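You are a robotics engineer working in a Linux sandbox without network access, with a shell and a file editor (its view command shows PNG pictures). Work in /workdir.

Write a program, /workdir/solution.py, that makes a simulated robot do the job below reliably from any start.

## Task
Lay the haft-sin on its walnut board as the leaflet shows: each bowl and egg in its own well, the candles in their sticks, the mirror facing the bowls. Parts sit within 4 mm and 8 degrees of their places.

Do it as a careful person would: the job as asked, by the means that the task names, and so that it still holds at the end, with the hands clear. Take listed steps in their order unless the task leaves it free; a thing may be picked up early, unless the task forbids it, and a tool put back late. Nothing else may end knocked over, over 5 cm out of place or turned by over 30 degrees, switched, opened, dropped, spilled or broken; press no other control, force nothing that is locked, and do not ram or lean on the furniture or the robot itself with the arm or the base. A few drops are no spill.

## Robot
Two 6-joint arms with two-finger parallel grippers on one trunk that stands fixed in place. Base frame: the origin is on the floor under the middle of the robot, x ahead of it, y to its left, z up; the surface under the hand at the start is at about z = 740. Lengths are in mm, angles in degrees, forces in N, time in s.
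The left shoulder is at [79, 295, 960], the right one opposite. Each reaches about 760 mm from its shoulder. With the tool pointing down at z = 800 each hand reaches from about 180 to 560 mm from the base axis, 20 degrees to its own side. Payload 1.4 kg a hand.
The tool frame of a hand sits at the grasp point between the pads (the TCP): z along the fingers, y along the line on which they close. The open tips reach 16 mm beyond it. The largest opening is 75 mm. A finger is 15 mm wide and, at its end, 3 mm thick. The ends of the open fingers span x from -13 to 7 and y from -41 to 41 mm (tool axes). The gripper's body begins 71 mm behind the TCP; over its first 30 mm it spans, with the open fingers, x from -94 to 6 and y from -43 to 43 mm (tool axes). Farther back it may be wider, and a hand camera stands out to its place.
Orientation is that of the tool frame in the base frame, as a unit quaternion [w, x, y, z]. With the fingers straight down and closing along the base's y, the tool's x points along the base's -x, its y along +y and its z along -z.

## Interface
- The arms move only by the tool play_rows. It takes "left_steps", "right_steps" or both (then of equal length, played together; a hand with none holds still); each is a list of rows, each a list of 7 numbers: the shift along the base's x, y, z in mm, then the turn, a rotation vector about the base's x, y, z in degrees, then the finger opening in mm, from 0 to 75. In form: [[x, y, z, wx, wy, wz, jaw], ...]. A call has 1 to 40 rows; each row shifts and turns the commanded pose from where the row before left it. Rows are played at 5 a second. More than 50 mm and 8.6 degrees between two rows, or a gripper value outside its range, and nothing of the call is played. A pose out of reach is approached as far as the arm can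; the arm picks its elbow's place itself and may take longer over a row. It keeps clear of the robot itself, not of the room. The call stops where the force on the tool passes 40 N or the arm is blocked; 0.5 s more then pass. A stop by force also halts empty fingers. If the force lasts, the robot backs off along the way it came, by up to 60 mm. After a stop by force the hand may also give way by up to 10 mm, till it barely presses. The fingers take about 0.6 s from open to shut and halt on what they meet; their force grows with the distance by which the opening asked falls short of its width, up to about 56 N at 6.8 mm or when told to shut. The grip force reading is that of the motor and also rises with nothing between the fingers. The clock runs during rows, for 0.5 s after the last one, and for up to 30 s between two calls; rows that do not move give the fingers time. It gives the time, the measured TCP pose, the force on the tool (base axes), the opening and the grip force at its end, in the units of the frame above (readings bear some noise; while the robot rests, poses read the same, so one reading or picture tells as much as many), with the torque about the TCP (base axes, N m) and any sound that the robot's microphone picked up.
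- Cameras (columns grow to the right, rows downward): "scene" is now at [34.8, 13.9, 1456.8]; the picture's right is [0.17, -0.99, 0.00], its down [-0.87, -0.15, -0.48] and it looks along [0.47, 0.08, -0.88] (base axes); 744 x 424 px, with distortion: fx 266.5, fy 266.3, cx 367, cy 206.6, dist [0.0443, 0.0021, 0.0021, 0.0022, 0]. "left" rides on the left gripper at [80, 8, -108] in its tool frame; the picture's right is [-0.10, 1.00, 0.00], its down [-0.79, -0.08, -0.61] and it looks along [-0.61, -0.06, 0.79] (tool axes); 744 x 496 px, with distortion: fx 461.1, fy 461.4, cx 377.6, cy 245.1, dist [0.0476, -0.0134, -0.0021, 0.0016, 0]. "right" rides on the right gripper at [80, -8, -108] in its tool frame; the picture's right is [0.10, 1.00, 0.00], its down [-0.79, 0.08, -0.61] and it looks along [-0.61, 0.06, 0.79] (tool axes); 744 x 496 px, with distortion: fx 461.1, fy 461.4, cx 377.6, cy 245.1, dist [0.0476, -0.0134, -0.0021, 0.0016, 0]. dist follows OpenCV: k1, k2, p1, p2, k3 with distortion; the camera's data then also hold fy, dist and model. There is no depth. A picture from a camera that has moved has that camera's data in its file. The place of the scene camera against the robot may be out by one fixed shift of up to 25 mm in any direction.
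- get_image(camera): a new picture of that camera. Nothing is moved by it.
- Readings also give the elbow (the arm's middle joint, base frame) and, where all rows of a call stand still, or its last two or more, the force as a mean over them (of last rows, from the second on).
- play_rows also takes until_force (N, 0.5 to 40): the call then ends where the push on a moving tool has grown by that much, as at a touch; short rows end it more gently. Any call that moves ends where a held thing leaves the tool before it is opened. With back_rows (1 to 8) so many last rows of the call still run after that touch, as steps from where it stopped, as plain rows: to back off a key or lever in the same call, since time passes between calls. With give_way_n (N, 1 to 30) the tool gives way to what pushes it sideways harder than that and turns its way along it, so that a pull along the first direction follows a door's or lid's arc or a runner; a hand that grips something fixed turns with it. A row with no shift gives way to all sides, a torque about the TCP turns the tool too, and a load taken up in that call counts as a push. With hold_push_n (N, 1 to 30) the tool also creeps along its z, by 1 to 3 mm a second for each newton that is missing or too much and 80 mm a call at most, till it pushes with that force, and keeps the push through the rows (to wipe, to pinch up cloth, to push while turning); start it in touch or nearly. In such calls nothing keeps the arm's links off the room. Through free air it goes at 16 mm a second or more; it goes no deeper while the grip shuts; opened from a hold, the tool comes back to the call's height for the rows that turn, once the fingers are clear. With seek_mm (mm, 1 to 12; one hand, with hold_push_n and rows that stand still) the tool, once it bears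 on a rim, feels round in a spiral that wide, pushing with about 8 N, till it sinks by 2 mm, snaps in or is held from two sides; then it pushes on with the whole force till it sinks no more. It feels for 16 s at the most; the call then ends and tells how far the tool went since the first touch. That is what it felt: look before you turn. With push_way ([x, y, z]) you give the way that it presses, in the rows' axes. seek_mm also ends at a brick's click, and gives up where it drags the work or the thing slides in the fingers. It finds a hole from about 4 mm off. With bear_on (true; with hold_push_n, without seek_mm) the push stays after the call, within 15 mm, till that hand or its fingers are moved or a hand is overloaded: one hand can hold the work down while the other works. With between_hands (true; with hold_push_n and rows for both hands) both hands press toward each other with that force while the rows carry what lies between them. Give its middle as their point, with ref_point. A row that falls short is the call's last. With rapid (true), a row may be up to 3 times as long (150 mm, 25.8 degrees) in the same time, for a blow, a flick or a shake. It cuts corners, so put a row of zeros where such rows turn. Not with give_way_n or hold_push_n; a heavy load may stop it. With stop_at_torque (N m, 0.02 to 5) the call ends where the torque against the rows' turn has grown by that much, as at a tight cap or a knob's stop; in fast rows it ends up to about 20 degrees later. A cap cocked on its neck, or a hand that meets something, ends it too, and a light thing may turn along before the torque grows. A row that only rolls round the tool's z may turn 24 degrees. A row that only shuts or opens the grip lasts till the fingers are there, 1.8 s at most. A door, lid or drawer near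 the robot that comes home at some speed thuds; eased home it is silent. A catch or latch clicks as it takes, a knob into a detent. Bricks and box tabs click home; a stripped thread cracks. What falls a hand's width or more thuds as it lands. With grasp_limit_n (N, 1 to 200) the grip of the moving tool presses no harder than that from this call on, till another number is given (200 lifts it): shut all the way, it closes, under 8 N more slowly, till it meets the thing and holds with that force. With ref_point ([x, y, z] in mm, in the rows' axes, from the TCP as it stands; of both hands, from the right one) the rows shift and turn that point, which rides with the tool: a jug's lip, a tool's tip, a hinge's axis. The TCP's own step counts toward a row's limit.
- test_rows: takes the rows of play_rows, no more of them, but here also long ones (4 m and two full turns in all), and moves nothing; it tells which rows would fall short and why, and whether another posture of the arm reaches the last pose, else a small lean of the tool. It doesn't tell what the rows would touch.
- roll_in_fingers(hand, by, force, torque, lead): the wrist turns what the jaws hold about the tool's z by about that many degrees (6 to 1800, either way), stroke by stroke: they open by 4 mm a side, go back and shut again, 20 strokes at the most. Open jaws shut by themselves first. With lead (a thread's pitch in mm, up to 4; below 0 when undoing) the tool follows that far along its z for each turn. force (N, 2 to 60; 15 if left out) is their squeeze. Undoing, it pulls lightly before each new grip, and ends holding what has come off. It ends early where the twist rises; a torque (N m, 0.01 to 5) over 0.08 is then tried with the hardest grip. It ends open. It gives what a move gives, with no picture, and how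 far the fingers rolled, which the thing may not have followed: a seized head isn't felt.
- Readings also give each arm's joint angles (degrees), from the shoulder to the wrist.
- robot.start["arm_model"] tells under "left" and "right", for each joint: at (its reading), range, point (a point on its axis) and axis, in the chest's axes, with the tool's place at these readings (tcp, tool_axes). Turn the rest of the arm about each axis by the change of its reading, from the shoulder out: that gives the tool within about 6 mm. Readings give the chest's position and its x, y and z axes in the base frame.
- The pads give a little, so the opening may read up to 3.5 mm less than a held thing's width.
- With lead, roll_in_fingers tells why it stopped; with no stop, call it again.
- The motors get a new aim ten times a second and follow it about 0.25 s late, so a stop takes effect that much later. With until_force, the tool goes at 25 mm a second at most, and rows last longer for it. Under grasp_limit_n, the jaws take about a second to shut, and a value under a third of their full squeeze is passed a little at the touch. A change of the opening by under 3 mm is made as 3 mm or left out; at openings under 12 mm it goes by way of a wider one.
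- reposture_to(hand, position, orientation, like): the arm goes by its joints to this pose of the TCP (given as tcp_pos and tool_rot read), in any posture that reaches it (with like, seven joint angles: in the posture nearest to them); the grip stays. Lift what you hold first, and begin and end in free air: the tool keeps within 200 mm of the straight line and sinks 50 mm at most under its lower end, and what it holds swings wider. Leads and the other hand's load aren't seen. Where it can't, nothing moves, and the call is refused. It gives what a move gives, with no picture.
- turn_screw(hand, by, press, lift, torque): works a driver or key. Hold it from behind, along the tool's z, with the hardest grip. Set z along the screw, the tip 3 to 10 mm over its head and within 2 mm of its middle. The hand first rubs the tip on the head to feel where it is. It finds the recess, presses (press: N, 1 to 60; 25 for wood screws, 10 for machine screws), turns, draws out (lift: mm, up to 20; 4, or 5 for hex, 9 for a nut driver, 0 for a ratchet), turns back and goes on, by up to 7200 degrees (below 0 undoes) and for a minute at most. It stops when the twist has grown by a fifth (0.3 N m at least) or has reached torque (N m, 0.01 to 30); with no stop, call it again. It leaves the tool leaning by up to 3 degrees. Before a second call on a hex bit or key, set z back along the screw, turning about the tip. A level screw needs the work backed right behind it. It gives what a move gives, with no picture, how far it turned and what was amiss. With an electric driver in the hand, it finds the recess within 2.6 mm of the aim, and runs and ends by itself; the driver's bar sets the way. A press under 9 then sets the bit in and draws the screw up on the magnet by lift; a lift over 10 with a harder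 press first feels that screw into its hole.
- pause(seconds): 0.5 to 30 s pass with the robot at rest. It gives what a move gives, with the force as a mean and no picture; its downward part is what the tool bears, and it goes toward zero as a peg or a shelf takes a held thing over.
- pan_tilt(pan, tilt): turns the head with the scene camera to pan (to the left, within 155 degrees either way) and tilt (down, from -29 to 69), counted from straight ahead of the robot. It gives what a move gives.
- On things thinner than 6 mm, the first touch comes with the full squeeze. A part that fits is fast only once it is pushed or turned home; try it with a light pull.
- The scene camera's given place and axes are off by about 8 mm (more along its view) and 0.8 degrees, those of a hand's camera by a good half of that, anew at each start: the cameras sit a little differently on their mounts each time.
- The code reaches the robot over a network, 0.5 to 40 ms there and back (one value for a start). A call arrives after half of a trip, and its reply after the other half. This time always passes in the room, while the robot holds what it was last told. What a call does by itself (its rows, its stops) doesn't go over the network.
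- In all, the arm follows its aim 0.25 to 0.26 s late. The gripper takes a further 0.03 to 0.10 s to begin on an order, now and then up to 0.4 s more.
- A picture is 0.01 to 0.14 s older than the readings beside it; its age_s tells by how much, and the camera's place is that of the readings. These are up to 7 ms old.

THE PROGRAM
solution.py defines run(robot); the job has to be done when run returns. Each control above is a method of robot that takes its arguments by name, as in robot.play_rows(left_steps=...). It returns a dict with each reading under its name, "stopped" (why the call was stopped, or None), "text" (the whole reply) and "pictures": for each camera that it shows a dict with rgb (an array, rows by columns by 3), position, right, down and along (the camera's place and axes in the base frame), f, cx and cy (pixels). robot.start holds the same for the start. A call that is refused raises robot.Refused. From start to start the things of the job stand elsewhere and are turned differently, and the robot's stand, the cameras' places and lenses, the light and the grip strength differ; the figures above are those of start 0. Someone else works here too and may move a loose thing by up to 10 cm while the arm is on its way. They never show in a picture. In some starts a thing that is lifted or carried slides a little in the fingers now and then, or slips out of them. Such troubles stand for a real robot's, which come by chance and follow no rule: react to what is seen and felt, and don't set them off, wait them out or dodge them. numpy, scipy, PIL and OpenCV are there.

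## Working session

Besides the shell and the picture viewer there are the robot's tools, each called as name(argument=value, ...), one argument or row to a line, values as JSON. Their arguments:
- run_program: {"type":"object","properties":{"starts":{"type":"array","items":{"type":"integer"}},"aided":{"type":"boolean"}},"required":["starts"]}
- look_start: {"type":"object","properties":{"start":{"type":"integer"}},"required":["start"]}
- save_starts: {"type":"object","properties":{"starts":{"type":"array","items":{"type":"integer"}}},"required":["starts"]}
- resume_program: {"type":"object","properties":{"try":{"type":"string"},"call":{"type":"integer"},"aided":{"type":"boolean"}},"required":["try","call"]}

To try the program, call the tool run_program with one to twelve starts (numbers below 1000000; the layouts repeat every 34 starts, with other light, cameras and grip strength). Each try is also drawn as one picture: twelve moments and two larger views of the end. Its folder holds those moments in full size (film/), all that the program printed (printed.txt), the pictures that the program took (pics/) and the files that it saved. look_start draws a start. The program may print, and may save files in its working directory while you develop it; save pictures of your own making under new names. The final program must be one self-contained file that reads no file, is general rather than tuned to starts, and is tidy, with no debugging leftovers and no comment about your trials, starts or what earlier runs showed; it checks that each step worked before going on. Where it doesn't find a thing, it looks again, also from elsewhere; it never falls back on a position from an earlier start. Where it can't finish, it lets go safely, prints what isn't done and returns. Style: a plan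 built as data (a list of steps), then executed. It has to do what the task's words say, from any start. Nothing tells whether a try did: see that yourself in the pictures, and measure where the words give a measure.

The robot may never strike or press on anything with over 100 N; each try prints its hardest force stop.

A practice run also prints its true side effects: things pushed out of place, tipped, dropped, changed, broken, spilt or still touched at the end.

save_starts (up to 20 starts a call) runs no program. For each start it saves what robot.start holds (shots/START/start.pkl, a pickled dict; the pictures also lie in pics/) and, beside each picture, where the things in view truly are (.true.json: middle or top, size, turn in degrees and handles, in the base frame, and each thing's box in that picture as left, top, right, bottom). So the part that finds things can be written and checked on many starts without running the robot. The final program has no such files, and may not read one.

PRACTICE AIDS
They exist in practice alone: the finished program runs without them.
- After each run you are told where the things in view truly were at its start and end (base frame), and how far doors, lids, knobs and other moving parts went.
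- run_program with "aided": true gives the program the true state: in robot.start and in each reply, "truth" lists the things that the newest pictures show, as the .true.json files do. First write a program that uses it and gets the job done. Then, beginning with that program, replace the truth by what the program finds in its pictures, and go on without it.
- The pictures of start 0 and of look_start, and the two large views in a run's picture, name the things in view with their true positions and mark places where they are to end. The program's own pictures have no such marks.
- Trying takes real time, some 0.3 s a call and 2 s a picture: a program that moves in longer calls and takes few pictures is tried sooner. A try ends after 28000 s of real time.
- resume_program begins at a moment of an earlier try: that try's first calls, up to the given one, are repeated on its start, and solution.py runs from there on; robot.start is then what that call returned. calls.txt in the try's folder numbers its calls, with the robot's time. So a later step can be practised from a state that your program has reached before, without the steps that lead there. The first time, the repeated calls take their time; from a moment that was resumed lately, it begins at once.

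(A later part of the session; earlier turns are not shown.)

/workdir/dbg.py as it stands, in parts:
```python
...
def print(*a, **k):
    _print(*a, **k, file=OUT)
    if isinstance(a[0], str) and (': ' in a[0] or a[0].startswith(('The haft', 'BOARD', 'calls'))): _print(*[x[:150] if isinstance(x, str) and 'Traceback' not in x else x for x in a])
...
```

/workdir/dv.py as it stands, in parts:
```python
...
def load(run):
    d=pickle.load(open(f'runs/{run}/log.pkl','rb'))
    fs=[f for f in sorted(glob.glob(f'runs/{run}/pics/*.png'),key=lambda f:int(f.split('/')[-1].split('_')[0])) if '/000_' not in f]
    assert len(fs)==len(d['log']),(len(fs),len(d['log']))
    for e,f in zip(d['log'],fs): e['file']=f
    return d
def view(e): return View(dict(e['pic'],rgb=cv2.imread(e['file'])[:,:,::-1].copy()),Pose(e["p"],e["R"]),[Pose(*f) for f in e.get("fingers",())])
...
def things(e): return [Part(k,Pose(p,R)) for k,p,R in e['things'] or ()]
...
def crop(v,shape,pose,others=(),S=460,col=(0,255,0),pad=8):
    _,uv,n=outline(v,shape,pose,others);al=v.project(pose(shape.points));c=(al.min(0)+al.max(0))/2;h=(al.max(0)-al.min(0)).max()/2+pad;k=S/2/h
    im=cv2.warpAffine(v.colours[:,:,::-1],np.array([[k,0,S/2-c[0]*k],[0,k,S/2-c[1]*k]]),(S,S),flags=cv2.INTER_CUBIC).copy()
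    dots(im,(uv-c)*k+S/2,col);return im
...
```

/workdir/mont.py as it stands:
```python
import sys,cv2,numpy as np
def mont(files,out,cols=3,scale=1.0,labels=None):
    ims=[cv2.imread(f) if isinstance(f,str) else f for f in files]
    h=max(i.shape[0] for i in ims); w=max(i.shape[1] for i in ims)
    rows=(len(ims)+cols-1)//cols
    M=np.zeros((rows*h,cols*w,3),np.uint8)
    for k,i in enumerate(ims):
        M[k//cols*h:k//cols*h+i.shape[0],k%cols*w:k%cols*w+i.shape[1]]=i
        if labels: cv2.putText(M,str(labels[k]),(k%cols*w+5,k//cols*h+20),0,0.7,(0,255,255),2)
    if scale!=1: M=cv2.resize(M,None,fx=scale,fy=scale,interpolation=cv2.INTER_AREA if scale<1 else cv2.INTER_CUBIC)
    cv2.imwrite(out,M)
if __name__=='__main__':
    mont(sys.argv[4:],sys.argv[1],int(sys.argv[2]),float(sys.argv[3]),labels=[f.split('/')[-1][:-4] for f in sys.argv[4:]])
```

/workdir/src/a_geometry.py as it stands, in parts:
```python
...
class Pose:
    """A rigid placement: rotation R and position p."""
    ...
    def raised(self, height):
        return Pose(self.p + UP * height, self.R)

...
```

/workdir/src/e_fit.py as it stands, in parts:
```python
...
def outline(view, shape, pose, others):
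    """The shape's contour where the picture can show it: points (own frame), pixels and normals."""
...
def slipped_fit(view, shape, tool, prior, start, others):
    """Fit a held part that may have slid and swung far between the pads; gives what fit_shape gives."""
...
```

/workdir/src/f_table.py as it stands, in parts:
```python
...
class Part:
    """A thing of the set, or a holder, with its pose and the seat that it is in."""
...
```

```bash
cd /workdir && cat src/d_shapes.py src/e_fit.py; cat dbg.py; ls; cat ed.py
```

```text
# ---------------------------------------------------------------- shapes

class Piece:
    """A convex solid; `sharp` if its outline is known well enough to be fitted to pictures."""

    def __init__(self, points, sharp=True):
        self.hull = ConvexHull(points)
        self.points, self.sharp = self.hull.points[self.hull.vertices], sharp
        self.planes = np.unique(np.round(self.hull.equations, 4), axis=0)

    def distance(self, points):
        """Distance of points from the solid, a little short near its edges; negative inside."""
        return (points @ self.planes[:, :3].T + self.planes[:, 3]).max(-1)

    def blocks(self, eye, points, grow):
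        """Whether the solid lies between the eye and each point."""
        start = self.planes[:, :3] @ eye + self.planes[:, 3] - grow
        rate = (points - eye) @ self.planes[:, :3].T
        crossing = -start / np.where(np.abs(rate) < 1e-9, 1e-9, rate)
        enter, leave = np.where(rate < 0, crossing, 0).max(1), np.where(rate < 0, 1, crossing).min(1)
        return enter < np.minimum(leave, 1)

    def edges(self):
        """Rows of point, tangent and both faces' normals along the solid's edges."""
        normals, rows = self.hull.equations[:, :3], []
        for face, neighbours in enumerate(self.hull.neighbors):
            for corner, other in enumerate(neighbours):
                if other > face and normals[face] @ normals[other] < 0.9999:
                    a, b = self.hull.points[np.delete(self.hull.simplices[face], corner)]
                    rows += [np.r_[p, unit(b - a), normals[face], normals[other]] for p in stitches(a, b)]
        return np.array(rows)

    def skin(self, spacing):
        """Points spread over the surface."""
        mix = np.array([(i, j, 12 - i - j) for i in range(13) for j in range(13 - i)]) / 12
        points = np.vstack([self.points, (mix @ self.hull.points[self.hull.simplices]).reshape(-1, 3)])
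        return points[np.unique(np.round(points / spacing), axis=0, return_index=True)[1]]


def stitches(a, b):
    count = int(norm(b - a) / 2) + 1
    return a + (b - a) * (np.arange(count)[:, None] + 0.5) / count


def ring(radius, z, count=40):
    angle = np.arange(count) * 2 * np.pi / count
    return np.c_[radius * np.cos(angle), radius * np.sin(angle), np.full(count, z)]


def band(radius, z, slope):
    """A circle drawn on a round surface whose normal rises by `slope` degrees."""
    return ring(radius, z), ring(np.cos(slope * DEG), np.sin(slope * DEG))


def lathe(*profile, sharp=True):
    return Piece(np.vstack([ring(r, z, 40 if sharp else 16) for r, z in profile]), sharp)


def box(xs, ys, zs):
    return Piece([(x, y, z) for x in xs for y in ys for z in zs])


def arch(x, half, bottom, top):
    angle = np.linspace(0, np.pi, 21)
    outline = np.r_[[[half, bottom]], np.c_[half * np.cos(angle), 79 + (top - 79) * np.sin(angle)], [[-half, bottom]]]
    return np.c_[np.full(len(outline), x), outline]


class Shape:
    """Convex pieces and lines drawn on them; the origin is in the middle of the underside."""

    def __init__(self, pieces, lines=()):
        self.pieces = pieces
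        self.points = np.vstack([piece.points for piece in pieces])
        self.height, self.radius = self.points[:, 2].max(), norm(self.points[:, :2], axis=1).max()
        self.middle = UP * self.height / 2
        self.skin = np.vstack([piece.skin(7) for piece in pieces])
        rows = []
        for piece in pieces:
            if piece.sharp:
                edges = piece.edges()
                gaps = [other.distance(edges[:, :3]) for other in pieces if other is not piece]
                rows.append(edges[np.min(gaps + [np.ones(len(edges))], axis=0) > 0.3])
        for loop, normals in lines:
            sides = zip(loop, np.roll(loop, 1, 0), np.broadcast_to(normals, loop.shape))
            rows += [np.r_[p, unit(b - a), normal, 0, 0, 0] for a, b, normal in sides for p in stitches(a, b)]
        self.edges = np.vstack(rows)
        ways = np.vstack([ring(np.cos(a), np.sin(a), 12) for a in np.arange(-2, 3) * 0.7])
        self.envelope = Piece(self.points[(ways @ self.points.T).argmax(1)])

    def laid(self, spot, yaw, tilt, roll=0.0):
        """The pose in which it touches the ground with its middle over a spot, leaning by `tilt` toward `yaw`."""
        R = turn(UP * yaw) @ turn(np.array([0, tilt, 0])) @ turn(UP * roll)
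        return Pose(spot - [*(R @ self.middle)[:2], (self.points @ R[2]).min()], R)

    def contour(self, eye):
        """Points and tangents of the outlines and creases seen from the eye (in the shape's frame)."""
        points, tangents, first, second = np.split(self.edges, 4, axis=1)
        sight = unit(eye - points)
        a, b = (first * sight).sum(1), (second * sight).sum(1)
        crease = ((first * second).sum(1) < 0.3) & (np.minimum(a, b) >= 0) & (np.maximum(a, b) > 0.2)
        chosen = np.nonzero((a * b < 0) | crease)[0]
        for piece in self.pieces:
            chosen = chosen[~piece.blocks(eye, points[chosen], -0.25)]
        return points[chosen], tangents[chosen]


def bowl(*contents):
    foot, cup = lathe((16.3, 0), (16.3, 10.3)), lathe((16.3, 10.3), (22.3, 15), (26.5, 20), (27, 34.8))
    return Shape([foot, cup, lathe(*contents, sharp=False)], [band(25.2, 34.6, 90), band(27, 30.7, 0)])


EGG = Shape([lathe((11.5, 0), (12.4, 1), (12.4, 11), (8, 14)),
             lathe(*[(19.3 * np.sin(a) * (1 + 0.1 * np.cos(a)), 37.7 - 25.6 * np.cos(a)) for a in np.linspace(0.15, 3, 14)])],
            [band(*circle) for circle in ((12.4, 11, 15), (18.8, 27.4, -20), (18.9, 29, -15), (19.5, 38.4, 3), (19.3, 40, 8),
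                                          (16.6, 49.3, 26), (16, 50.7, 30))])
SHAPES = {
    "garlic": bowl((21, 35), (19, 46), (3, 57)), "apple": bowl((15, 34), (22, 45), (21, 58), (13, 68), (2, 70)),
    "sprouts": bowl((22, 35), (24, 60)), "senjed": bowl((24, 35), (20, 44), (8, 49)),
    "coins": bowl((23, 35), (21, 40), (12, 45)), "sumac": bowl((23, 35), (8, 41)), "samanu": bowl((23, 35), (10, 37)),
    "pink egg": EGG, "yellow egg": EGG,
    "stick": Shape([lathe((20, 0), (20, 9.2), (5, 18)), lathe((5, 19), (8.3, 31), (5, 42), sharp=False),
                    lathe((5, 42), (13.35, 48), (13.35, 68))], [band(8.7, 68, 90), band(20, 9.2, 25)]),
    "candle": Shape([lathe((8, 0), (8, 78), (3, 85)), lathe((1, 85), (1, 92), sharp=False)]),
    "foot": Shape([box((-16, 16), (-27.5, 27.5), (0, 7)), box((-11.8, 11.8), (-24.8, 24.8), (7, 23.5))],
                  [(np.array([(-4.6, -15.7, 23.5), (-4.6, 15.7, 23.5), (4.6, 15.7, 23.5), (4.6, -15.7, 23.5)]), UP)]),
    "mirror": Shape([box((-3, 3), (-14.8, 14.8), (0, 17)), Piece(np.r_[arch(-4, 28.6, 17, 114), arch(4, 28.6, 17, 114)])],
                    [(arch(-4, 24.1, 21, 108), (-1, 0, 0))]),
    "board": Shape([box(BOARD_HALF[0] * np.array([-1, 1]), BOARD_HALF[1] * np.array([-1, 1]), (-22, -1.6))]),
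    "candle holder": Shape([lathe((16, 0), (16, 16))]),
    "mirror holder": Shape([box((-12, 12), (-25, 25), (0, 17))]),
}

# The hand in its tool frame. A finger's pad lies in the plane y = 0; rows are z, x from, x to, thickness.
FINGER = [Piece([(x, y, z) for z, back, front, thick in rows for x in (back, front) for y in (0, thick)])
          for rows in (((17, -11, 4, 3), (0, -21, 5, 6), (-20, -35, 5, 11)),
                       ((-20, -35, 5, 11), (-38, -58, 6, 21)),
                       ((-38, -58, 6, 21), (-50, -97, 6, 30), (-67, -100, 6, 30)))]
HAND = [box((-97, 6), (-56, 56), (-105, -62)), Piece(np.r_[ring(34, -85, 12), ring(34, -205, 12)] + [-44, 0, 0]),
        box((-145, -44), (-36, 36), (-205, -133)), box((-15, 80), (-16, 16), (-128, -112)),
        box((66, 102), (-27, 27), (-135, -99))]
FINGER_POINTS = np.vstack([piece.skin(12) for piece in FINGER] + [piece.points for piece in FINGER])
HAND_POINTS = np.vstack([piece.skin(30) for piece in HAND])


def hand_distance(tool, opening, points):
    """Least distance (up to 40 mm) of the hand from these points."""
    local = tool.local(points)
    local = local[(np.abs(local - [-20, 0, -94]) < [165, 110, 150]).all(1)]
    folded = np.c_[local[:, 0], np.abs(local[:, 1]) - opening / 2, local[:, 2]]
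    distances = [piece.distance(local) for piece in HAND] + [piece.distance(folded) for piece in FINGER]
    return np.concatenate(distances).min(initial=40)


def hand_points(opening):
    fingers = FINGER_POINTS + [0, opening / 2, 0]
    return np.r_[HAND_POINTS, fingers, fingers * [1, -1, 1]]


def finger_frames(tool, width):
    """Frames of both fingers; one is mirrored."""
    return [tool @ Pose((0, side * width / 2, 0), np.diag([1, side, 1])) for side in (1, -1)]


# ---------------------------------------------------------------- fitting shapes to pictures

def outline(view, shape, pose, others):
    """The shape's contour where the picture can show it: points (own frame), pixels and normals."""
    points, tangents = shape.contour(pose.local(view.pose.p))
    uv, normal = view.edge_marks(view.pose.inv() @ pose, points, tangents, 0 * tangents)
    chosen = np.nonzero(view.inside(uv))[0]
    chosen = chosen[np.unique(np.round(uv[chosen] / 2.5), axis=0, return_index=True)[1]]
    chosen = chosen[~view.hides(pose(points[chosen]), others)]
    return points[chosen], uv[chosen], normal[chosen]


def slide(view, uv, normal, reach):
    """The shift within `reach` pixels at which a contour lies best on edges, and how well (0 to 1)."""
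    maps, score = view.edge_maps, np.zeros((2 * reach + 1,) * 2, np.float32)
    ways = np.round(np.arctan2(normal[:, 1], normal[:, 0]) / np.pi * len(maps)).astype(int) % len(maps)
    for way, (u, v) in zip(ways, np.round(uv).astype(int) + MARGIN):
        score += maps[way, v - reach:v + reach + 1, u - reach:u + reach + 1]
    shifts = square(reach)
    score = score.ravel() / 255 / (len(uv) + 30) * (1 - 0.1 * (shifts ** 2).sum(1) / reach ** 2)
    return shifts[score.argmax()], score.max()


def sweep(views, shape, pose, shifts, others):
    """Of all these shifts of a pose, the one at which the shape's contour lies best on edges, and how well (0 to 1)."""
    total, count = np.zeros(len(shifts)), 5
    for view in views:
        points, _, normal = outline(view, shape, pose, others)
        total += view.edge_strength(view.project(pose(points[::2]) + shifts[:, None]), normal[::2]).sum(1)
        count += len(points[::2])
    return pose.moved(shifts[total.argmax()]), total.max() / count


def snap(view, uv, normal, reach):
    """Offsets of the nearest clear edges along the normals, and their strength."""
    offsets = np.arange(-reach - 3, reach + 3.1, 0.5)
    slope = gaussian_filter1d(view.profiles(view.colours, uv, normal, offsets), 1.4, axis=1, order=1)
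    response = 2 * norm(slope, axis=-1)[:, 5:-5]
    offsets = offsets[5:-5]
    crest = np.pad((response[:, 1:-1] >= response[:, :-2]) & (response[:, 1:-1] >= response[:, 2:]), ((0, 0), (1, 1)))
    merit = crest * np.tanh(response / 14) * np.exp(-0.7 * (offsets / reach) ** 2)
    near = np.abs(offsets - offsets[merit.argmax(1)][:, None]) < 0.6
    return peaks(np.where(near, response, 0) * (merit.max(1) > 0)[:, None], offsets)


def fit_shape(views, shape, prior, prior_cov, others, reach=8, start=None):
    """Fit a shape's pose to pictures, searching `reach` pixels in the first; gives the pose and the share of edges found."""
    pose, share, view = start or prior, 0.0, views[0]
    points, uv, normal = outline(view, shape, pose, others)
    if len(points) < 15:
        return pose, share
    if reach:
        found = (uv + slide(view, uv, normal, reach)[0])[::4]
        pose, _ = adjust(pose, lambda p: (view.project(p(points[::4])) - found).ravel(), prior, prior_cov, 3.0, 5.0)
    for reach in (4, 2.5, 2):
        matches, count = [], 0
        for view in views:
            points, uv, normal = outline(view, shape, pose, others)
            if len(points):
                shift, strength = snap(view, uv, normal, reach)
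                good, count = strength > 4, count + len(points)
                matches.append((view, points[good], (uv + normal * shift[:, None])[good], normal[good]))
        if sum(len(match[1]) for match in matches) < 10:
            return pose, 0.0

        def misses(p):
            return np.concatenate([((v.project(p(x)) - found) * n).sum(1) for v, x, found, n in matches])

        pose, _ = adjust(pose, misses, prior, prior_cov, 1.5, 0.7)
        share = (np.abs(misses(pose)) < 1.1).sum() / count
    return pose, share


def measure(view, shape, prior, prior_cov, others, reach, start=None):
    """Fit a shape to one picture. A fit may catch on the wrong one of two close edges, so a poor one is tried again."""
    fits = [fit_shape([view], shape, prior, prior_cov, others, reach, start)]
    for step in (-1.5, 1.5) if fits[0][1] < 0.88 else ():
        fits.append(fit_shape([view], shape, prior, prior_cov, others, 0, fits[0][0].moved(step * view.pose.R[:, 1])))
    best = max(fits, key=lambda fit: fit[1])
    return best if best[1] > fits[0][1] + 0.04 else fits[0]


def best_fit(views, shape, poses, shifts, cov, others):
    """Try all these poses with all these shifts and fit from the most promising; gives what fit_shape gives."""
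    trials = sorted((sweep(views, shape, pose, shifts, others) for pose in poses), key=lambda trial: -trial[1])
    return max((fit_shape(views, shape, pose, cov, others, 0) for pose, _ in trials[:3]), key=lambda fit: fit[1])


def leaning_fit(view, shape, pose, reach, others, upright_fit):
    """If a shape that leans explains the picture clearly better than a poor upright fit, that fit; else the upright one."""
    if upright_fit[1] > 0.75:
        return upright_fit
    base = Pose.upright(pose.p, pose.yaw)
    poses = [base @ Pose(R=turn(angle * DEG * way)) for angle in range(2, 17, 2) for way in ring(1, 0, 12)]
    poses = [tipped.raised(pose.p[2] - tipped(shape.points)[:, 2].min()) for tipped in poses]
    fit = best_fit([view], shape, poses, level_shifts(reach), standing(2, 3, 2, 1), others)
    return fit if fit[1] > upright_fit[1] + 0.08 else upright_fit


def lattice(*axes):
    """All shifts that are made of whole steps along these axes, each given as a step and the most steps either way."""
    counts = np.meshgrid(*[np.arange(-most, most + 1) for _, most in axes])
    return sum(count.reshape(-1, 1) * np.asarray(step) for count, (step, _) in zip(counts, axes))


def level_shifts(reach):
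    return lattice(((reach / 8, 0, 0), 8), ((0, reach / 8, 0), 8))


def standing(shift, yaw=0.01, tilt=0.01, height=0.3):
    """Covariance of a thing that stands on a known level."""
    return np.diag(np.array([shift, shift, height, tilt * DEG, tilt * DEG, yaw * DEG]) ** 2)


def gripped(tool, pose, shift, angle):
    """Covariance of a held part that may have slid and swung between the pads by so many mm and degrees."""
    carry = np.kron(np.eye(2), tool.R)
    carry[:3, 3:] = -skew(pose.p - tool.p) @ tool.R
    return carry @ np.diag(np.array([shift, 0.6, shift, 0.7 * DEG, angle * DEG, 0.7 * DEG]) ** 2) @ carry.T


def slipped_fit(view, shape, tool, prior, start, others):
    """Fit a held part that may have slid and swung far between the pads; gives what fit_shape gives."""
    side = tool.R[:, 1]
    across = unit(np.cross(side, start(shape.middle) - view.pose.p))
    swings = [tool @ Pose(R=turn(np.array([0, angle, 0]) * DEG)) @ tool.inv() @ start for angle in np.arange(-30, 31, 2.5)]
    shifts = lattice((0.8 * across, 20), (3 * np.cross(side, across), 6), (0.8 * side, 3))
    rough = best_fit([view], shape, swings, shifts, gripped(tool, prior, 2, 3), others)[0]
    return fit_shape([view], shape, prior, gripped(tool, prior, 8, 8), others, 0, rough)




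import pickle, traceback, time
np.set_printoptions(precision=1, suppress=True, linewidth=200)
LOG = []
STATE = {}
OUT = open('log.txt', 'w', buffering=1)
_print = print
def print(*a, **k):
    _print(*a, **k, file=OUT)
    if isinstance(a[0], str) and (': ' in a[0] or a[0].startswith(('The haft', 'BOARD', 'calls'))): _print(*[x[:150] if isinstance(x, str) and 'Traceback' not in x else x for x in a])
KIND = {'garlic bowl': 'garlic', 'sumac bowl': 'sumac', 'coin bowl': 'coins', 'oleaster bowl': 'senjed', 'apple bowl': 'apple', 'sprout bowl': 'sprouts', 'pudding bowl': 'samanu', 'pink painted egg ornament': 'pink egg', 'yellow painted egg ornament': 'yellow egg', 'brass candlestick': 'stick', 'red candle': 'candle', 'brass mirror foot': 'foot', 'arched mirror': 'mirror'}
def note(what, name, d=None, *more):
    print(what, name, *([] if d is None else [d[:3], d[3:] / DEG]), *[round(float(m), 2) if not isinstance(m, str) else m for m in more])
import sys
def record(job, arm, view, seen):
    f = sys._getframe(2); tag = f.f_code.co_name; tag += ' ' + (f.f_locals['part'].kind if 'part' in f.f_locals else '')
    pic = STATE['reply']['pictures'][arm.name if arm else 'scene']
    P = lambda p: (p.p, p.R)
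    LOG.append(dict(cam=arm.name if arm else 'scene', tag=tag, pic={k: x for k, x in pic.items() if k != 'rgb'}, p=view.pose.p, R=view.pose.R, fingers=[P(f) for f in view.fingers],
        truth=STATE['reply'].get('truth'), tracked=bool(seen), board=job.table and P(job.table.pose), things=job.table and [(t.kind, *P(t.pose)) for t in job.table.things()],
        load=arm and arm.load and job.table.things().index(arm.load), tool=arm and P(arm.pose()), q=arm and arm.q, lean=arm and arm.lean, width=arm and arm.width, call=STATE['calls']))
    if arm: note(f'#{len(LOG)-1} c{STATE["calls"]}', tag, *([view.pose - view.predicted, seen[2]] if seen else []))
class Spy:
    def __init__(s, robot): s.r = robot; STATE['calls'] = 0; STATE['play'] = []
    def __getattr__(s, n):
        f = getattr(s.r, n)
        if n in ('start', 'Refused') or not callable(f): return f
        def g(**k):
            STATE['calls'] += 1; r = f(**k)
            if n == 'get_image': STATE['reply'] = r
            else:
                STATE['time'] = r.get('time_s')
                STATE['play'].append((STATE['calls'], n, k, {a: b for a, b in r.items() if a not in ('pictures', 'truth')}))
                if r.get('stopped'): print('STOPPED', STATE['calls'], r['stopped'])
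                for key in r:
                    if 'sound' in key and r[key]: print('SOUND', STATE['calls'], r[key])
            return r
        return g
def true_parts(job, entries):
    T = []
    for e in entries[::-1]:
        for t in e['truth']:
            if not any(u['name'] == t['name'] and norm(np.subtract(u['centre'], t['centre'])) < 3 for u in T): T.append(t)
    B = [t for e in LOG for t in e['truth'] if 'board' in t['name']][-1]
    to = job.table.pose @ Pose.upright(np.array(B['centre']) + [0, 0, 11], (B['yaw'] + 90) * DEG).inv()
    return [(KIND[t['name']], to @ Pose.upright([*t['centre'][:2], t['foot_top_z'][0]], (t['yaw'] + 90) * DEG), t) for t in T if t['name'] in KIND]
def compare(job):
    print('stock', *[f"{p.kind}:{p.merit:.2f}" for p in job.table.parts if hasattr(p, 'merit')])
_run = run
def run(robot):
    try: _run(Spy(robot))
    except Exception: print(traceback.format_exc())
    finally:
        pickle.dump(dict(log=LOG, play=STATE['play'], start={k: v for k, v in robot.start.items() if k != 'pictures'} | {'pictures': {c: {a: b for a, b in p.items() if a != 'rgb'} for c, p in robot.start['pictures'].items()}}), open('log.pkl', 'wb')); print('calls', STATE['calls'], 'pics', len(LOG), 'time', STATE.get('time'), 'cpu', round(time.process_time()))
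__pycache__
am.py
am2.py
ba.py
base.txt
bias.py
bopt.py
bt.py
build.sh
cal.pkl
cal2.pkl
calls.py
carry.py
carrylog.py
cfit.py
cfit2.py
cfit3.py
cm.py
core.py
dbg.py
dev.py
drop.py
dt.py
dv.py
e1.py
e2.py
ed.py
exp1.py
exp2.py
exp3.py
exp_common.py
falltest.py
final.sh
flex.py
fr.py
ft.py
hough.py
keep.py
kin.py
mem.py
mont.py
moved.py
pics
plantest.py
pm.py
presslog.py
probe.py
probeBF.pkl
probechk.py
probefit.py
probefit2.py
probefit3.py
probefit4.py
pt0.txt
pt1.txt
resid.py
rp.py
runs
shares.py
short.py
shots
slid316.py
slips.py
so.py
solution.py
src
src_bak1
src_bak2
src_bak3
src_bak4
src_bak5
src_bak6
start0
stiff.py
stiff2.py
stray.py
survey.py
sv.py
t.out
t.py
t2.py
trk.pkl
v
weigh.py
def sub(f,a,b):
    f='src/'+f;s=open(f).read(); assert s.count(a)==1,(f,a,s.count(a)); open(f,'w').write(s.replace(a,b))
def cut(f,a,b,new):
    f='src/'+f;s=open(f).read(); i=s.index(a); j=s.index(b,i); open(f,'w').write(s[:i]+new+s[j:])
```

```bash
cd /workdir && cat weigh.py && ls runs | tail -5 && ls runs/028* | head -30
```

```text
from dv import *
rows=[]
for f in sorted(glob.glob(f'runs/{sys.argv[1]}/log.pkl')):
    d=pickle.load(open(f,'rb'))
    class Rb: start=d['start']
    A={h:Arm(Rb,h) for h in('left','right')};C={h:a.chain(a.q)[0] for h,a in A.items()}
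    pics={e['call']:e for e in d['log']}
    for c,n,k,r in d['play']:
        if n=='reposture_to':
            h=k['hand'];C[h]=Pose(k['position'],Rotation.from_quat(np.roll(k['orientation'],-1)).as_matrix());A[h].read(r);continue
        if n!='play_rows': continue
        h='left' if 'left_steps' in k else 'right';a=A[h];hist=[C[h]]
        for s in k[h+'_steps']: C[h]=C[h].moved(np.r_[s[:3],np.array(s[3:6])*DEG]);hist.append(C[h])
        q0=a.q;a.read(r)
        if r['stopped']: C[h]=a.chain(a.q)[0];continue
        e=pics.get(c+1)
        if not e or len(hist)<6 or e['tag'].split()[0] not in('carry','look_at','pick','aim') : continue
        if e['load'] is not None and e['tag'].split()[0] not in('carry',): continue
        cq,cb=(a.link_angles(t.p,t.R) for t in(hist[-1],hist[-4]));way=np.sign(cq-cb)*(np.abs(cq-cb)>.25*DEG)*(np.sign(a.q-q0)==np.sign(cq-cb))*(np.abs(a.q-q0)>DEG)
        kind=e['things'][e['load']][0] if e['load'] is not None else None
        ex=cq-a.q-a.lead(a.q,way);lev=a.jacobian(a.q)[2]/1000/(STIFFNESS*10)
        for j in(1,2,3):
            if way[j] and abs(ex[j])<4*DEG: rows.append((f+h+str(j)+str(way[j]),kind,ex[j],lev[j],j,way[j]))
G=sorted({r[0] for r in rows});K=sorted({r[1] for r in rows if r[1]})
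for js in((1,2,3),(1,),(2,),(3,)):
    R=[r for r in rows if r[4] in js];X=np.zeros((len(R),len(G)+len(K)));y=np.array([r[2] for r in R])
    for i,r in enumerate(R):
        X[i,G.index(r[0])]=1
        if r[1]: X[i,len(G)+K.index(r[1])]=r[3]
    w=np.linalg.lstsq(X,y,rcond=None)[0];print(js,len(R),'rms',(np.std(X@w-y)/DEG).round(2),{k:round(float(x),2) for k,x in zip(K,w[len(G):])})
    if len(js)==1:
        for s in('1.0','-1.0'): v=np.array([w[i] for i,g in enumerate(G) if g.endswith(str(js[0])+s)])/DEG;print('    way',s,'mean',v.mean().round(2),'sd',v.std().round(2))
028_start325
028_start326
028_start327
028_start328
028_start329
runs/028_start318:
calls.txt
film
film.png
log.pkl
log.txt
pics
printed.txt
solution.py

runs/028_start319:
calls.txt
film
film.png
log.pkl
log.txt
pics
printed.txt
solution.py

runs/028_start320:
calls.txt
film
film.png
log.pkl
log.txt
pics
printed.txt
solution.py
```

```bash
cd /workdir && cat src/c_view.py | sed -n 1,140p; cat pm.py; cat dv.py
```

```text
# ---------------------------------------------------------------- pictures

MARGIN = 70


class View:
    """One picture with its lens, the camera's pose and, for a hand's camera, the fingers' frames as it sees them."""

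    def __init__(self, picture, pose, fingers=()):
        self.colours = cv2.GaussianBlur(np.asarray(picture["rgb"], np.uint8), (5, 5), 0.6)
        self.height, self.width = self.colours.shape[:2]
        self.focal = np.array([picture["f"], picture.get("fy", picture["f"])])
        self.centre = np.array([picture["cx"], picture["cy"]])
        self.dist = picture.get("dist", np.zeros(5))
        self.pose, self.fingers, self.on_board = pose, fingers, False

    def lightness(self):
        return np.log(np.float32(self.colours[..., 1]) + 25)

    @cached_property
    def edge_maps(self):
        """How clearly (0 to 255) an edge passes each pixel, for eight ways of its normal; padded by MARGIN."""
        smooth = cv2.GaussianBlur(np.float32(self.colours), (0, 0), 0.8)
        gx, gy = (cv2.Sobel(smooth, cv2.CV_32F, *d) / 8 for d in ((1, 0), (0, 1)))
        xx, xy, yy = (cv2.GaussianBlur((a * b).sum(-1), (0, 0), 0.8) for a, b in ((gx, gx), (gx, gy), (gy, gy)))
        maps = (np.maximum((xx - yy) * np.cos(a) + 2 * xy * np.sin(a), 0) ** 2 / (xx + yy + 40) ** 2
                for a in np.arange(8, dtype=np.float32) * np.pi / 4)
        return np.array([np.pad(cv2.dilate(np.uint8(255 * m + 0.5), None), MARGIN) for m in maps])

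    @cached_property
    def finger_mask(self):
        return self.cover([], 3)

    def edge_strength(self, uv, normal):
        """How clearly (0 to 1) an edge with this normal passes each of these pixels."""
        ways = np.round(np.arctan2(normal[:, 1], normal[:, 0]) / np.pi * 8).astype(int) % 8
        u, v = np.moveaxis(np.clip(np.round(uv).astype(int), -1, [self.width, self.height]) + MARGIN, -1, 0)
        return self.edge_maps[ways, v, u] / 255

    def hides(self, points, things):
        """Which points lie behind the fingers or behind one of these things."""
        blocked, eye = np.zeros(len(points), bool), self.pose.p
        solids = [(self.pose @ frame, FINGER) for frame in self.fingers]
        for thing in things:
            middle = thing.middle - eye
            aside = norm(np.cross(unit(points - eye), middle), axis=1)
            if (aside < 3 + np.hypot(thing.shape.height / 2, thing.shape.radius)).any():
                solids.append((thing.pose, thing.shape.pieces))
        for frame, pieces in solids:
            for piece in pieces:
                blocked |= piece.blocks(frame.local(eye), frame.local(points), 1.0)
        return blocked

    def pixels(self, local):
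        """Pixels of points given in the camera's frame."""
        depth = np.maximum(local[..., 2], 5.0)
        x, y = np.clip(local[..., 0] / depth, -1.8, 1.8), np.clip(local[..., 1] / depth, -1.8, 1.8)
        k1, k2, p1, p2, k3 = self.dist
        r2 = x * x + y * y
        radial = 1 + r2 * (k1 + np.minimum(r2, 2) * (k2 + r2 * k3))
        return np.stack([x * radial + 2 * p1 * x * y + p2 * (r2 + 2 * x * x),
                         y * radial + p1 * (r2 + 2 * y * y) + 2 * p2 * x * y], -1) * self.focal + self.centre

    def project(self, points):
        return self.pixels(self.pose.local(points))

    def inside(self, uv, border=5):
        return ((uv >= border) & (uv < np.array([self.width, self.height]) - 1 - border)).all(-1)

    def at(self, image, uv):
        """Nearest-pixel values."""
        return image[np.clip(np.round(uv[..., 1]).astype(int), 0, self.height - 1),
                     np.clip(np.round(uv[..., 0]).astype(int), 0, self.width - 1)]

    def cover(self, things, grow):
        """Mask of the pixels that the fingers and these things take up."""
        mask = np.zeros((self.height, self.width), np.uint8)
        hulls = [frame(piece.points) for frame in self.fingers for piece in FINGER]
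        hulls += [np.vstack([frame(FINGER[-1].points[FINGER[-1].points[:, 2] < -45]) for frame in self.fingers])] if hulls else []
        hulls += [self.pose.local(thing.pose(piece.points)) for thing in things for piece in thing.shape.pieces]
        for hull in hulls:
            if (hull[:, 2] > 10).sum() > 2:
                uv = np.round(self.pixels(hull[hull[:, 2] > 10])).astype(np.int32)
                cv2.fillConvexPoly(mask, cv2.convexHull(uv), 1)
        return cv2.dilate(mask, np.ones((2 * grow + 1, 2 * grow + 1), np.uint8))

    def edge_marks(self, frame, points, tangents, outward):
        """Pixels and outward normals of contour points of a frame given relative to the camera."""
        local = frame(points)
        uv = self.pixels(local)
        along = self.pixels(local + 0.1 * tangents @ frame.R.T) - uv
        normal = unit(np.stack([along[:, 1], -along[:, 0]], -1))
        away = ((self.pixels(local + 0.1 * outward @ frame.R.T) - uv) * normal).sum(1)
        return uv, normal * np.where(away < 0, -1, 1)[:, None]

    def profiles(self, image, uv, normal, offsets):
        """Values of an image across the contour, averaged a little along it."""
        side = np.stack([normal[:, 1], -normal[:, 0]], -1)[:, None]
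        grid = uv[:, None] + offsets[None, :, None] * normal[:, None]
        maps = [(grid + k * side).astype(np.float32) for k in (-1, 0, 1)]
        return np.mean([cv2.remap(image, m, None, cv2.INTER_LINEAR, borderMode=cv2.BORDER_REPLICATE) for m in maps], axis=0)


def square(reach):
    """All whole pixel shifts up to this reach, row by row."""
    return np.moveaxis(np.mgrid[-reach:reach + 1, -reach:reach + 1][::-1], 0, -1).reshape(-1, 2)


def peaks(response, offsets):
    """Strongest local maximum of each row: its offset and its height."""
    inner = response[:, 1:-1]
    inner = np.where((inner >= response[:, :-2]) & (inner >= response[:, 2:]), inner, -1e9)
    rows, best = np.arange(len(response)), inner.argmax(1) + 1
    a, b, c = response[rows, best - 1], response[rows, best], response[rows, best + 1]
    shift = np.clip(0.5 * (a - c) / np.minimum(a - 2 * b + c, -1e-9), -1, 1)
    return offsets[best] + shift * (offsets[1] - offsets[0]), inner.max(1)


def adjust(pose, misses, prior, prior_cov, noise, width):
    """Robust Gauss-Newton fit of a pose to pixel misses, held by a prior. Also gives the data's information."""
    stiffness = np.linalg.inv(prior_cov)
    probes = np.diag([.01, .01, .01, 1e-4, 1e-4, 1e-4])
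    for scale in (4 * width, 2 * width, width, width, width):
        miss = misses(pose)
        slope = np.array([(misses(pose.moved(d)) - miss) / d.sum() for d in probes]).T
        weighted = slope.T / (1 + (miss / scale) ** 2) / noise ** 2
        information = weighted @ slope
        pose = pose.moved(-np.linalg.solve(information + stiffness, weighted @ miss + stiffness @ (pose - prior)))
    return pose, information


# ---------------------------------------------------------------- the board

# Board frame: origin in the middle of its top, x toward the mirror, y to the left.
BOARD_HALF = np.array([115.0, 170.0])
BOWLS = ["garlic", "sumac", "coins", "senjed", "apple", "sprouts", "samanu"]
EGGS = ["pink egg", "yellow egg"]
WELLS = {"garlic": (-72, 120), "sumac": (-72, 40), "coins": (-72, -40), "senjed": (-72, -120),
         "apple": (4, 80), "sprouts": (4, 0), "samanu": (4, -80), "pink egg": (4, 143), "yellow egg": (4, -143),
         "left stick": (78, 112), "right stick": (78, -112)}
import sys,glob
from mont import mont
run,a,b=sys.argv[1],int(sys.argv[2]),int(sys.argv[3]);cols=int(sys.argv[4]) if len(sys.argv)>4 else 4
fs=[f for f in sorted(glob.glob(f'runs/{run}/pics/*.png'),key=lambda f:int(f.split('/')[-1].split('_')[0])) if '/000_' not in f]
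fs=fs[a-1:b];mont(fs,'v/m.png',cols,2.2/cols,[f'{a+k} '+f.split('/')[-1][:-4] for k,f in enumerate(fs)])
import sys,glob,pickle,json,os
from mont import mont
exec(''.join(open(f).read() for f in sorted(glob.glob('/workdir/src/*.py'))))
np.set_printoptions(precision=2,suppress=True,linewidth=200)
def load(run):
    d=pickle.load(open(f'runs/{run}/log.pkl','rb'))
    fs=[f for f in sorted(glob.glob(f'runs/{run}/pics/*.png'),key=lambda f:int(f.split('/')[-1].split('_')[0])) if '/000_' not in f]
    assert len(fs)==len(d['log']),(len(fs),len(d['log']))
    for e,f in zip(d['log'],fs): e['file']=f
    return d
def view(e): return View(dict(e['pic'],rgb=cv2.imread(e['file'])[:,:,::-1].copy()),Pose(e["p"],e["R"]),[Pose(*f) for f in e.get("fingers",())])
def rect(v,c,half,z0,z1,s=8,side=None,step=10,up=UP):
    c=np.array(c,float)
    if side is None: side=unit(np.cross(c-v.pose.p,UP))
    a,b=np.meshgrid(np.arange(-half*s,half*s)/s,z1-np.arange((z1-z0)*s)/s)
    uv=v.project(c+a[...,None]*side+b[...,None]*up).astype(np.float32)
    im=cv2.remap(v.colours[:,:,::-1],uv,None,cv2.INTER_CUBIC).copy();o=im.copy()
    for x in range(-half//step*step,half,step): cv2.line(o,((x+half)*s,0),((x+half)*s,9999),(0,255,0));cv2.putText(im,str(x),((x+half)*s,12),0,.45,(0,0,255),1)
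    for z in range(z0//step*step,z1,step): cv2.line(o,(0,(z1-z)*s),(9999,(z1-z)*s),(0,255,0));cv2.putText(im,str(z),(0,(z1-z)*s),0,.45,(0,0,255),1)
    return cv2.addWeighted(im,.65,o,.35,0)
def truth(d,n,k=0):
    t=[t for t in d['truth'] if n in t['name']][k];return np.array([*t['centre'][:2],744.])
def arms(d,s):
    class Rb: start=pickle.load(open(f'shots/{s}/start.pkl','rb'))
    A={h:Arm(Rb,h) for h in('left','right')}
    for h,a in A.items(): a.cal=d['cal'][h];a.camera_design=Pose(*d['design'][h])
    return A
KIND={'garlic bowl':'garlic','sumac bowl':'sumac','coin bowl':'coins','oleaster bowl':'senjed','apple bowl':'apple','sprout bowl':'sprouts','pudding bowl':'samanu','pink painted egg ornament':'pink egg','yellow painted egg ornament':'yellow egg','brass candlestick':'stick','red candle':'candle','brass mirror foot':'foot','arched mirror':'mirror'}
def tpose(t):
    k=KIND[t['name']];return Pose.upright([*t['centre'][:2],t['foot_top_z'][0]],(t['yaw']+90)*DEG if k in('foot','mirror') else 0)
def things(e): return [Part(k,Pose(p,R)) for k,p,R in e['things'] or ()]
def dots(im,uv,col,r=1.):
    for u in uv:
        if np.abs(u).max()<5000: cv2.circle(im,(int(u[0]*16),int(u[1]*16)),int(16*r),col,-1,cv2.LINE_AA,4)
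def crop(v,shape,pose,others=(),S=460,col=(0,255,0),pad=8):
    _,uv,n=outline(v,shape,pose,others);al=v.project(pose(shape.points));c=(al.min(0)+al.max(0))/2;h=(al.max(0)-al.min(0)).max()/2+pad;k=S/2/h
    im=cv2.warpAffine(v.colours[:,:,::-1],np.array([[k,0,S/2-c[0]*k],[0,k,S/2-c[1]*k]]),(S,S),flags=cv2.INTER_CUBIC).copy()
    dots(im,(uv-c)*k+S/2,col);return im
def over(e,k=1.25,rows=400,T=None,flip=False):
    v=view(e);im=cv2.resize(v.colours[:rows,:,::-1],None,fx=k,fy=k,interpolation=cv2.INTER_CUBIC).copy();T=T or things(e);o=(k-1)/2
    if e['board']:
        uv=v.project(Pose(*e['board'])(MARKS[0]));dots(im,uv[v.at(v.cover(T,0),uv)==0]*k+o,(255,255,0),.8)
    for t in T: dots(im,outline(v,t.shape,t.pose,[u for u in T if u is not t])[1]*k+o,(0,255,0),.7)
    return im
def show(run,idx,cols=2,k=1.25,rows=400):
    L=load(run)['log'];mont([over(L[i],k,rows) for i in idx],'v/m.png',cols,1,[f"{i} {L[i]['tag']}" for i in idx])
def truths(L):
    T=[]
    for e in L[::-1]:
        for t in e['truth']:
            if not any(u['name']==t['name'] and norm(np.subtract(u['centre'],t['centre']))<3 for u in T): T.append(t)
    B=[t for t in T if 'board' in t['name']][-1];b=Pose(*L[-1]['board'])
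    to=b@Pose.upright(np.array(B['centre'])+[0,0,11],(B['yaw']+90)*DEG).inv()
    return b,[Part(KIND[t['name']],to@tpose(t)) for t in T if t['name'] in KIND]
```

```bash
cd /workdir && grep -n "made out" runs/028_start3*/log.txt; sed -n 722,790p runs/028_start319/log.txt | cut -c1-150
```

```text
runs/028_start319/log.txt:734:sprouts: the sprouts can't be made out in the fingers; trying again
runs/028_start329/log.txt:667:sprouts: the sprouts can't be made out in the fingers; trying again
  press  [-0.1 -0.3  1.2] [-0.6 -0.2 -0.2] 8.63 -0.8 1.1 3.8
  press  [-0.3 -0.2  1.3] [-0.5 -0.2 -0.2] 11.93 -3.2 2.0 4.7
  press  [-0.3  0.   1.3] [-0.5 -0.2 -0.2] 14.81 -2.9 2.6 5.7
#163 c590 standoff  [0.6 0.1 0.6] [-0.2  0.  -0. ] 109.0
hold sprouts [ 1.   0.3 -3.4] [ 0.2 -0.5 -0.3] 0.59
hold+ sprouts [ 1.9  0.4 -4.7] [ 0.2  0.2 -0.3] 0.49
hold+ sprouts [36.   0.8  7.3] [-0.4 18.6  0.9] 0.97
pressed sprouts [-17.6  -0.3 -31.5] [0. 0. 0.] 18.85
#164 c592 aim sprouts [-0.4  0.3 -0.3] [0.1 0.1 0. ] 63.0
hold sprouts [ 1.5 -1.   0.1] [ 0.3  1.  -0.5] 0.22
hold+ sprouts [7.6 0.5 0.9] [-0.1  5.   0.1] 0.4
hold+ sprouts [7.9 1.3 6.7] [-0.4 12.6  0.7] 0.22
sprouts: the sprouts can't be made out in the fingers; trying again
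#165 c594 lift sprouts [-0.   0.7 -0.3] [0.2 0.  0. ] 65.0
hold sprouts [-0.7 -0.1 -0.8] [ 0.1  1.  -0.3] 0.3
hold+ sprouts [4.9 0.  1.6] [ 0.   3.2 -0.2] 0.19
hold+ sprouts [ 1.7  0.2 22.4] [-0.2  3.2 -0. ] 0.29
lifted sprouts 12.0
#166 c596 lift sprouts [-0.4  0.6 -0. ] [ 0. -0.  0.] 59.0
hold sprouts [ 0.3 -0.6 -2.4] [ 0.2  0.9 -0.5] 0.35
hold+ sprouts [ 10.7  -0.3 -14.6] [ 0.1  3.  -0.1] 0.28
hold+ sprouts [ 24.1  -0.6 -11.7] [ 0.1 16.1 -0.2] 0.24
lifted sprouts 12.0
#167 c598 lift sprouts [-0.5  0.5 -0.1] [0.1 0.  0. ] 55.0
hold sprouts [-2.4 -0.8 -0.7] [ 0.1 -1.  -0.2] 0.22
hold+ sprouts [-21.6  -0.4  -2.5] [ -0.6 -20.1   0.1] 0.27
hold+ sprouts [15.2 -0.7  8.2] [ 0.   9.2 -0.1] 0.22
lifted sprouts 12.0
#168 c600 lift sprouts [-0.5  0.2 -0.1] [0. 0. 0.] 53.0
hold sprouts [-3.8  0.1  2.4] [ 0.2 -2.6 -0.4] 0.3
hold+ sprouts [5.7 1.5 7.4] [-0.5  4.3  0.9] 0.48
hold+ sprouts [24.4 -1.1  5.1] [ 0.1 10.6 -0.3] 0.23
lifted sprouts -15.98
#169 c602 carry  [-0.5 -0.1  0. ] [ 0.1  0.1 -0.1] 81.0
hold sprouts [-3.5  0.3 -0.8] [-0.1 -1.1  0.4] 0.28
hold+ sprouts [-14.5  -0.1  -7.4] [ 0.1 -1.7 -0.3] 0.27
hold+ sprouts [ 17.5  -0.9 -17.4] [ 0.1 16.2 -0.2] 0.26
carried sprouts 0.0
#170 c604 lift sprouts [-0.9 -0.3  0.1] [ 0.   0.1 -0.2] 79.0
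hold sprouts [-3.9  0.9  0.8] [-0.3 -1.3  0.7] 0.28
hold+ sprouts [-11.7   1.6  20.1] [-0.5  0.3  0.9] 0.3
hold+ sprouts [ 18.1  -0.4 -10.6] [-0.  15.6  0.1] 0.25
lifted sprouts 12.0
#171 c606 lift sprouts [-0.5 -0.2  0. ] [-0.   0.  -0.1] 68.0
hold sprouts [-0.4 -1.4 -0.1] [ 0.4  0.5 -1. ] 0.4
hold+ sprouts [17.5 -0.4 -5.7] [ 0.1  6.2 -0.3] 0.25
hold+ sprouts [17.7 -1.2 -1.1] [ 0.1 10.  -0.4] 0.22
lifted sprouts 12.0
#172 c608 lift sprouts [-0.8 -0.2  0.1] [-0.1 -0.  -0.2] 50.0
hold sprouts [-4.  -0.8  0.2] [ 0.3 -1.4 -0.9] 0.4
hold+ sprouts [-5.1 -0.3  4.8] [ 0.1  1.7 -0.3] 0.35
hold+ sprouts [24.4 -0.5 -3.9] [-0.  13.  -0.1] 0.22
lifted sprouts 12.0
#173 c610 lift sprouts [-0.5 -0.1  0.1] [-0.1 -0.  -0.1] 45.0
hold sprouts [-1.4 -0.7 -0.6] [ 0.2  0.9 -0.5] 0.34
hold+ sprouts [-3.6 -1.3  5.8] [ 0.4  1.4 -0.6] 0.38
hold+ sprouts [26.1 -1.   2.8] [ 0.1 11.1 -0.3] 0.35
lifted sprouts 12.0
Putting back the sprouts: the sprouts isn't seen to come up
#174 c643 look_at  [ 0.4 -0.5  0.1] [-0.1 -0.2  0. ] 373.0
candidate bowl [-30.8  -0.5  -0.3] [ 0. -0. -0.] 0.4 0.83 0.99
fallen sprouts [ -6.3 -20.8  -5.2] [-37.   15.6 141.7] 0.22 0.69 0.99 30.34
FOUND sprouts [-30.8  -0.5  30. ] 0.0 0.8282091074866041
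#175 c645 look_at  [ 0.7 -0.  -0.4] [0.1 0.1 0. ] 329.0
seated? sprouts [-8.1 -5.4 -5.5] [ 1.3 -3.3 -0. ] 0.44
candidate bowl [-31.4   0.2   1.1] [-0.  0. -0.] 0.49 0.91 0.98
fallen sprouts [-29.4  -0.2   2.2] [ -4.9   0.7 169.6] 0.29 0.67 0.98 3.35
FOUND sprouts [-31.4   0.2  30. ] 0.0 0.8920505381471908
== sprouts sprouts right 35 Grip(width=54, height=28, depth=6, headings=None, cost=0, spare=20) sprouts 0 2
```

```bash
cd /workdir && sed -n 655,700p runs/028_start329/log.txt | cut -c1-150
```

```text
  press  [-0.4 -0.1  1.2] [0.1 0.3 0.1] 6.51 -1.4 0.3 7.1
  press  [-0.5 -0.4  1.3] [0.1 0.3 0. ] 9.9 -0.7 -0.1 7.7
  press  [-0.7 -0.3  1.4] [0.1 0.3 0. ] 13.12 -0.9 -0.8 7.6
#153 c540 standoff  [1.1 0.  0.7] [-0.1 -0.1  0. ] 98.0
hold sprouts [ 1.2  0.2 -1.5] [ 0.  -0.2  0. ] 0.64
hold+ sprouts [ 1.3  0.2 -1.5] [-0.  -0.1  0. ] 0.67
hold+ sprouts [44.8  0.1  7. ] [-0.1 33.4  0.3] 0.79
pressed sprouts [-32.6  -0.4 -29.7] [0. 0. 0.] 33.94
#154 c542 aim sprouts [-0.  -0.1 -0.2] [ 0.   0.1 -0.1] 90.0
hold sprouts [ 2.3 -0.2 -2.2] [ 0.1  2.3 -0.2] 0.11
hold+ sprouts [ -7.    1.8 -25.9] [-0.6 20.1  0.8] 0.2
hold+ sprouts [ 3.6  0.  12.8] [-0.1  2.8  0.2] 0.14
sprouts: the sprouts can't be made out in the fingers; trying again
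#155 c544 lift sprouts [-0.  -0.  -0.4] [ 0.1  0.1 -0.1] 87.0
hold sprouts [ 1.8 -0.1 -0.2] [ 0.   0.9 -0.1] 0.35
hold+ sprouts [ -6.9   2.4 -26.6] [-0.7 17.4  1.1] 0.2
hold+ sprouts [ 3.7 -0.1 13.2] [-0.   3.   0.2] 0.12
lifted sprouts 12.0
#156 c546 lift sprouts [-0.1 -0.2 -0.2] [ 0.   0.  -0.1] 87.0
hold sprouts [-0.4 -0.4 -0. ] [ 0.1 -0.2 -0.2] 0.28
hold+ sprouts [-5.8 -0.1 13.5] [ 0.1 -0.4 -0.2] 0.23
hold+ sprouts [ 5.7  0.5 -3. ] [-0.2 11.1  0.4] 0.21
lifted sprouts 12.0
#157 c548 lift sprouts [-0.3  0.2 -0.1] [ 0.   0.1 -0. ] 91.0
hold sprouts [-0.1 -0.7 -0.2] [ 0.2  0.5 -0.4] 0.23
hold+ sprouts [-5.9 -0.  -9.6] [ 0.  -3.3 -0.1] 0.29
hold+ sprouts [10.2 -0.   0.4] [-0.  14.7  0.1] 0.21
lifted sprouts 12.0
#158 c550 lift sprouts [-0.4  0.2 -0.2] [-0.1  0.1 -0. ] 89.0
hold sprouts [ 1.8 -0.2 -1.3] [ 0.1  1.1 -0.1] 0.25
hold+ sprouts [10.6 -0.1 -1.2] [ 0.   4.6 -0.1] 0.33
hold+ sprouts [10.5 -0.4  7. ] [ 0.1 10.2 -0. ] 0.2
lifted sprouts 12.0
Putting back the sprouts: the sprouts isn't seen to come up
#159 c578 look_at  [-0.3  0.4  0.6] [-0.  -0.1 -0. ] 405.0
seated? sprouts [-0.7 -0.5 -0.6] [-0.1  0.4  0. ] 0.85
== samanu samanu left 40 Grip(width=54, height=28, depth=6, headings=None, cost=0, spare=20) samanu 0 8
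#160 c580 pick samanu
refit samanu [ 0.8  1.1 -0.8] [ 0. -0. -0.] 0.86
grasp samanu [ 1.1 -0.   0.5] [-0.1 -0.2 -0.6] 0.69 53.0
#161 c587 pick samanu
gripped samanu [-0.2 -0.2 -1.2] [ 0.2 -0.  -0.2] 0.68
#162 c589 lift samanu
hold samanu [-0.3 -0.3  0.3] [-0.2  0.1  0.2] 0.75
hold+ samanu [-0.1 -0.3  0.1] [-0.3  0.   0.4] 0.73
lifted samanu 2.23
```

```bash
cd /workdir && export OMP_NUM_THREADS=1 && cat > t3.py <<'E'
from dv import *
ims=[]
for run,i in (('028_start319',163),('028_start329',153)):
    L=load(run)['log'];e=L[i];v=view(e);T=things(e);part=T[e['load']];tool=Pose(*e['tool'])
    covers=[t for t in T if t is not part]+[Part('board',Pose(*e['board']))]
    first=part.pose
    for sunk in (0,25):
        o,s=slipped_fit(v,part.shape,tool,first.raised(-sunk),first.raised(-sunk),covers)
        print(run,sunk,s,len(outline(v,part.shape,o,covers)[0]),len(outline(v,part.shape,first,covers)[0]),o.p-first.p)
        ims.append(crop(v,part.shape,o,covers,pad=40))
mont(ims,'v/m.png',4,1,['']*4)
E
python t3.py; cat slid316.py
```

```text
028_start319 0 0.5289256198347108 119 122 [-1.21 -0.19  0.93]
028_start319 25 1.0 39 122 [-20.47  -0.3  -30.63]
028_start329 0 0.6818181818181818 174 176 [0.42 0.13 1.22]
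028_start329 25 0.8103448275862069 60 176 [-32.06  -0.25 -29.51]
import dv
from dv import *
dv.note=note=lambda w,n,d=None,*m:print('  ',w,n,None if d is None else (d[:3],d[3:]/DEG),*[round(float(x),2) for x in m])
class Rb: start=pickle.load(open('shots/10/start.pkl','rb'))
J=Job(Rb);a=J.arms[1];J.table=Table(Pose((421,0,762)));a.width=a.load_width=56.5
def V(n):
    p=json.load(open(f'runs/025_start316/pics/{n}_right.json'));p['rgb']=cv2.imread(f'runs/025_start316/pics/{n}_right.png')[:,:,::-1].copy()
    cam=stated_pose(p);tool=cam@a.camera_design.inv();a.pose=lambda:tool
    return View(p,cam,finger_frames(a.camera_design.inv(),a.width)),tool
v,tool=V(321);pitch=np.arctan2(-tool.R[2,0],-tool.R[2,2]);print(pitch/DEG)
a.load=Part('mirror',Pose());J.table.parts=[a.load];a.hold=a.first_hold=grasp_pose(Pose(),GRIPS['mirror'][0],pitch,0).inv()
a.hold=a.first_hold=tool.inv()@fit_shape([v],a.load.shape,tool@a.hold,spread(5,4),[],25)[0]
print(J.measure_hold(a,v));h=a.hold;ims=[]
import time
for n in (324,327,339):
    a.hold=a.first_hold=h;v,tool=V(n);t=time.time();print(n,J.measure_hold(a,v),time.time()-t,(tool@a.hold).p-(tool@h).p)
    im=v.colours[:,:,::-1].copy()
    for u in outline(v,a.load.shape,a.load.pose,[])[1]: cv2.circle(im,tuple(np.int32(np.round(u))),1,(0,255,0),-1)
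    ims.append(im[:400,200:560])
mont(ims,'v/m.png',3)
```

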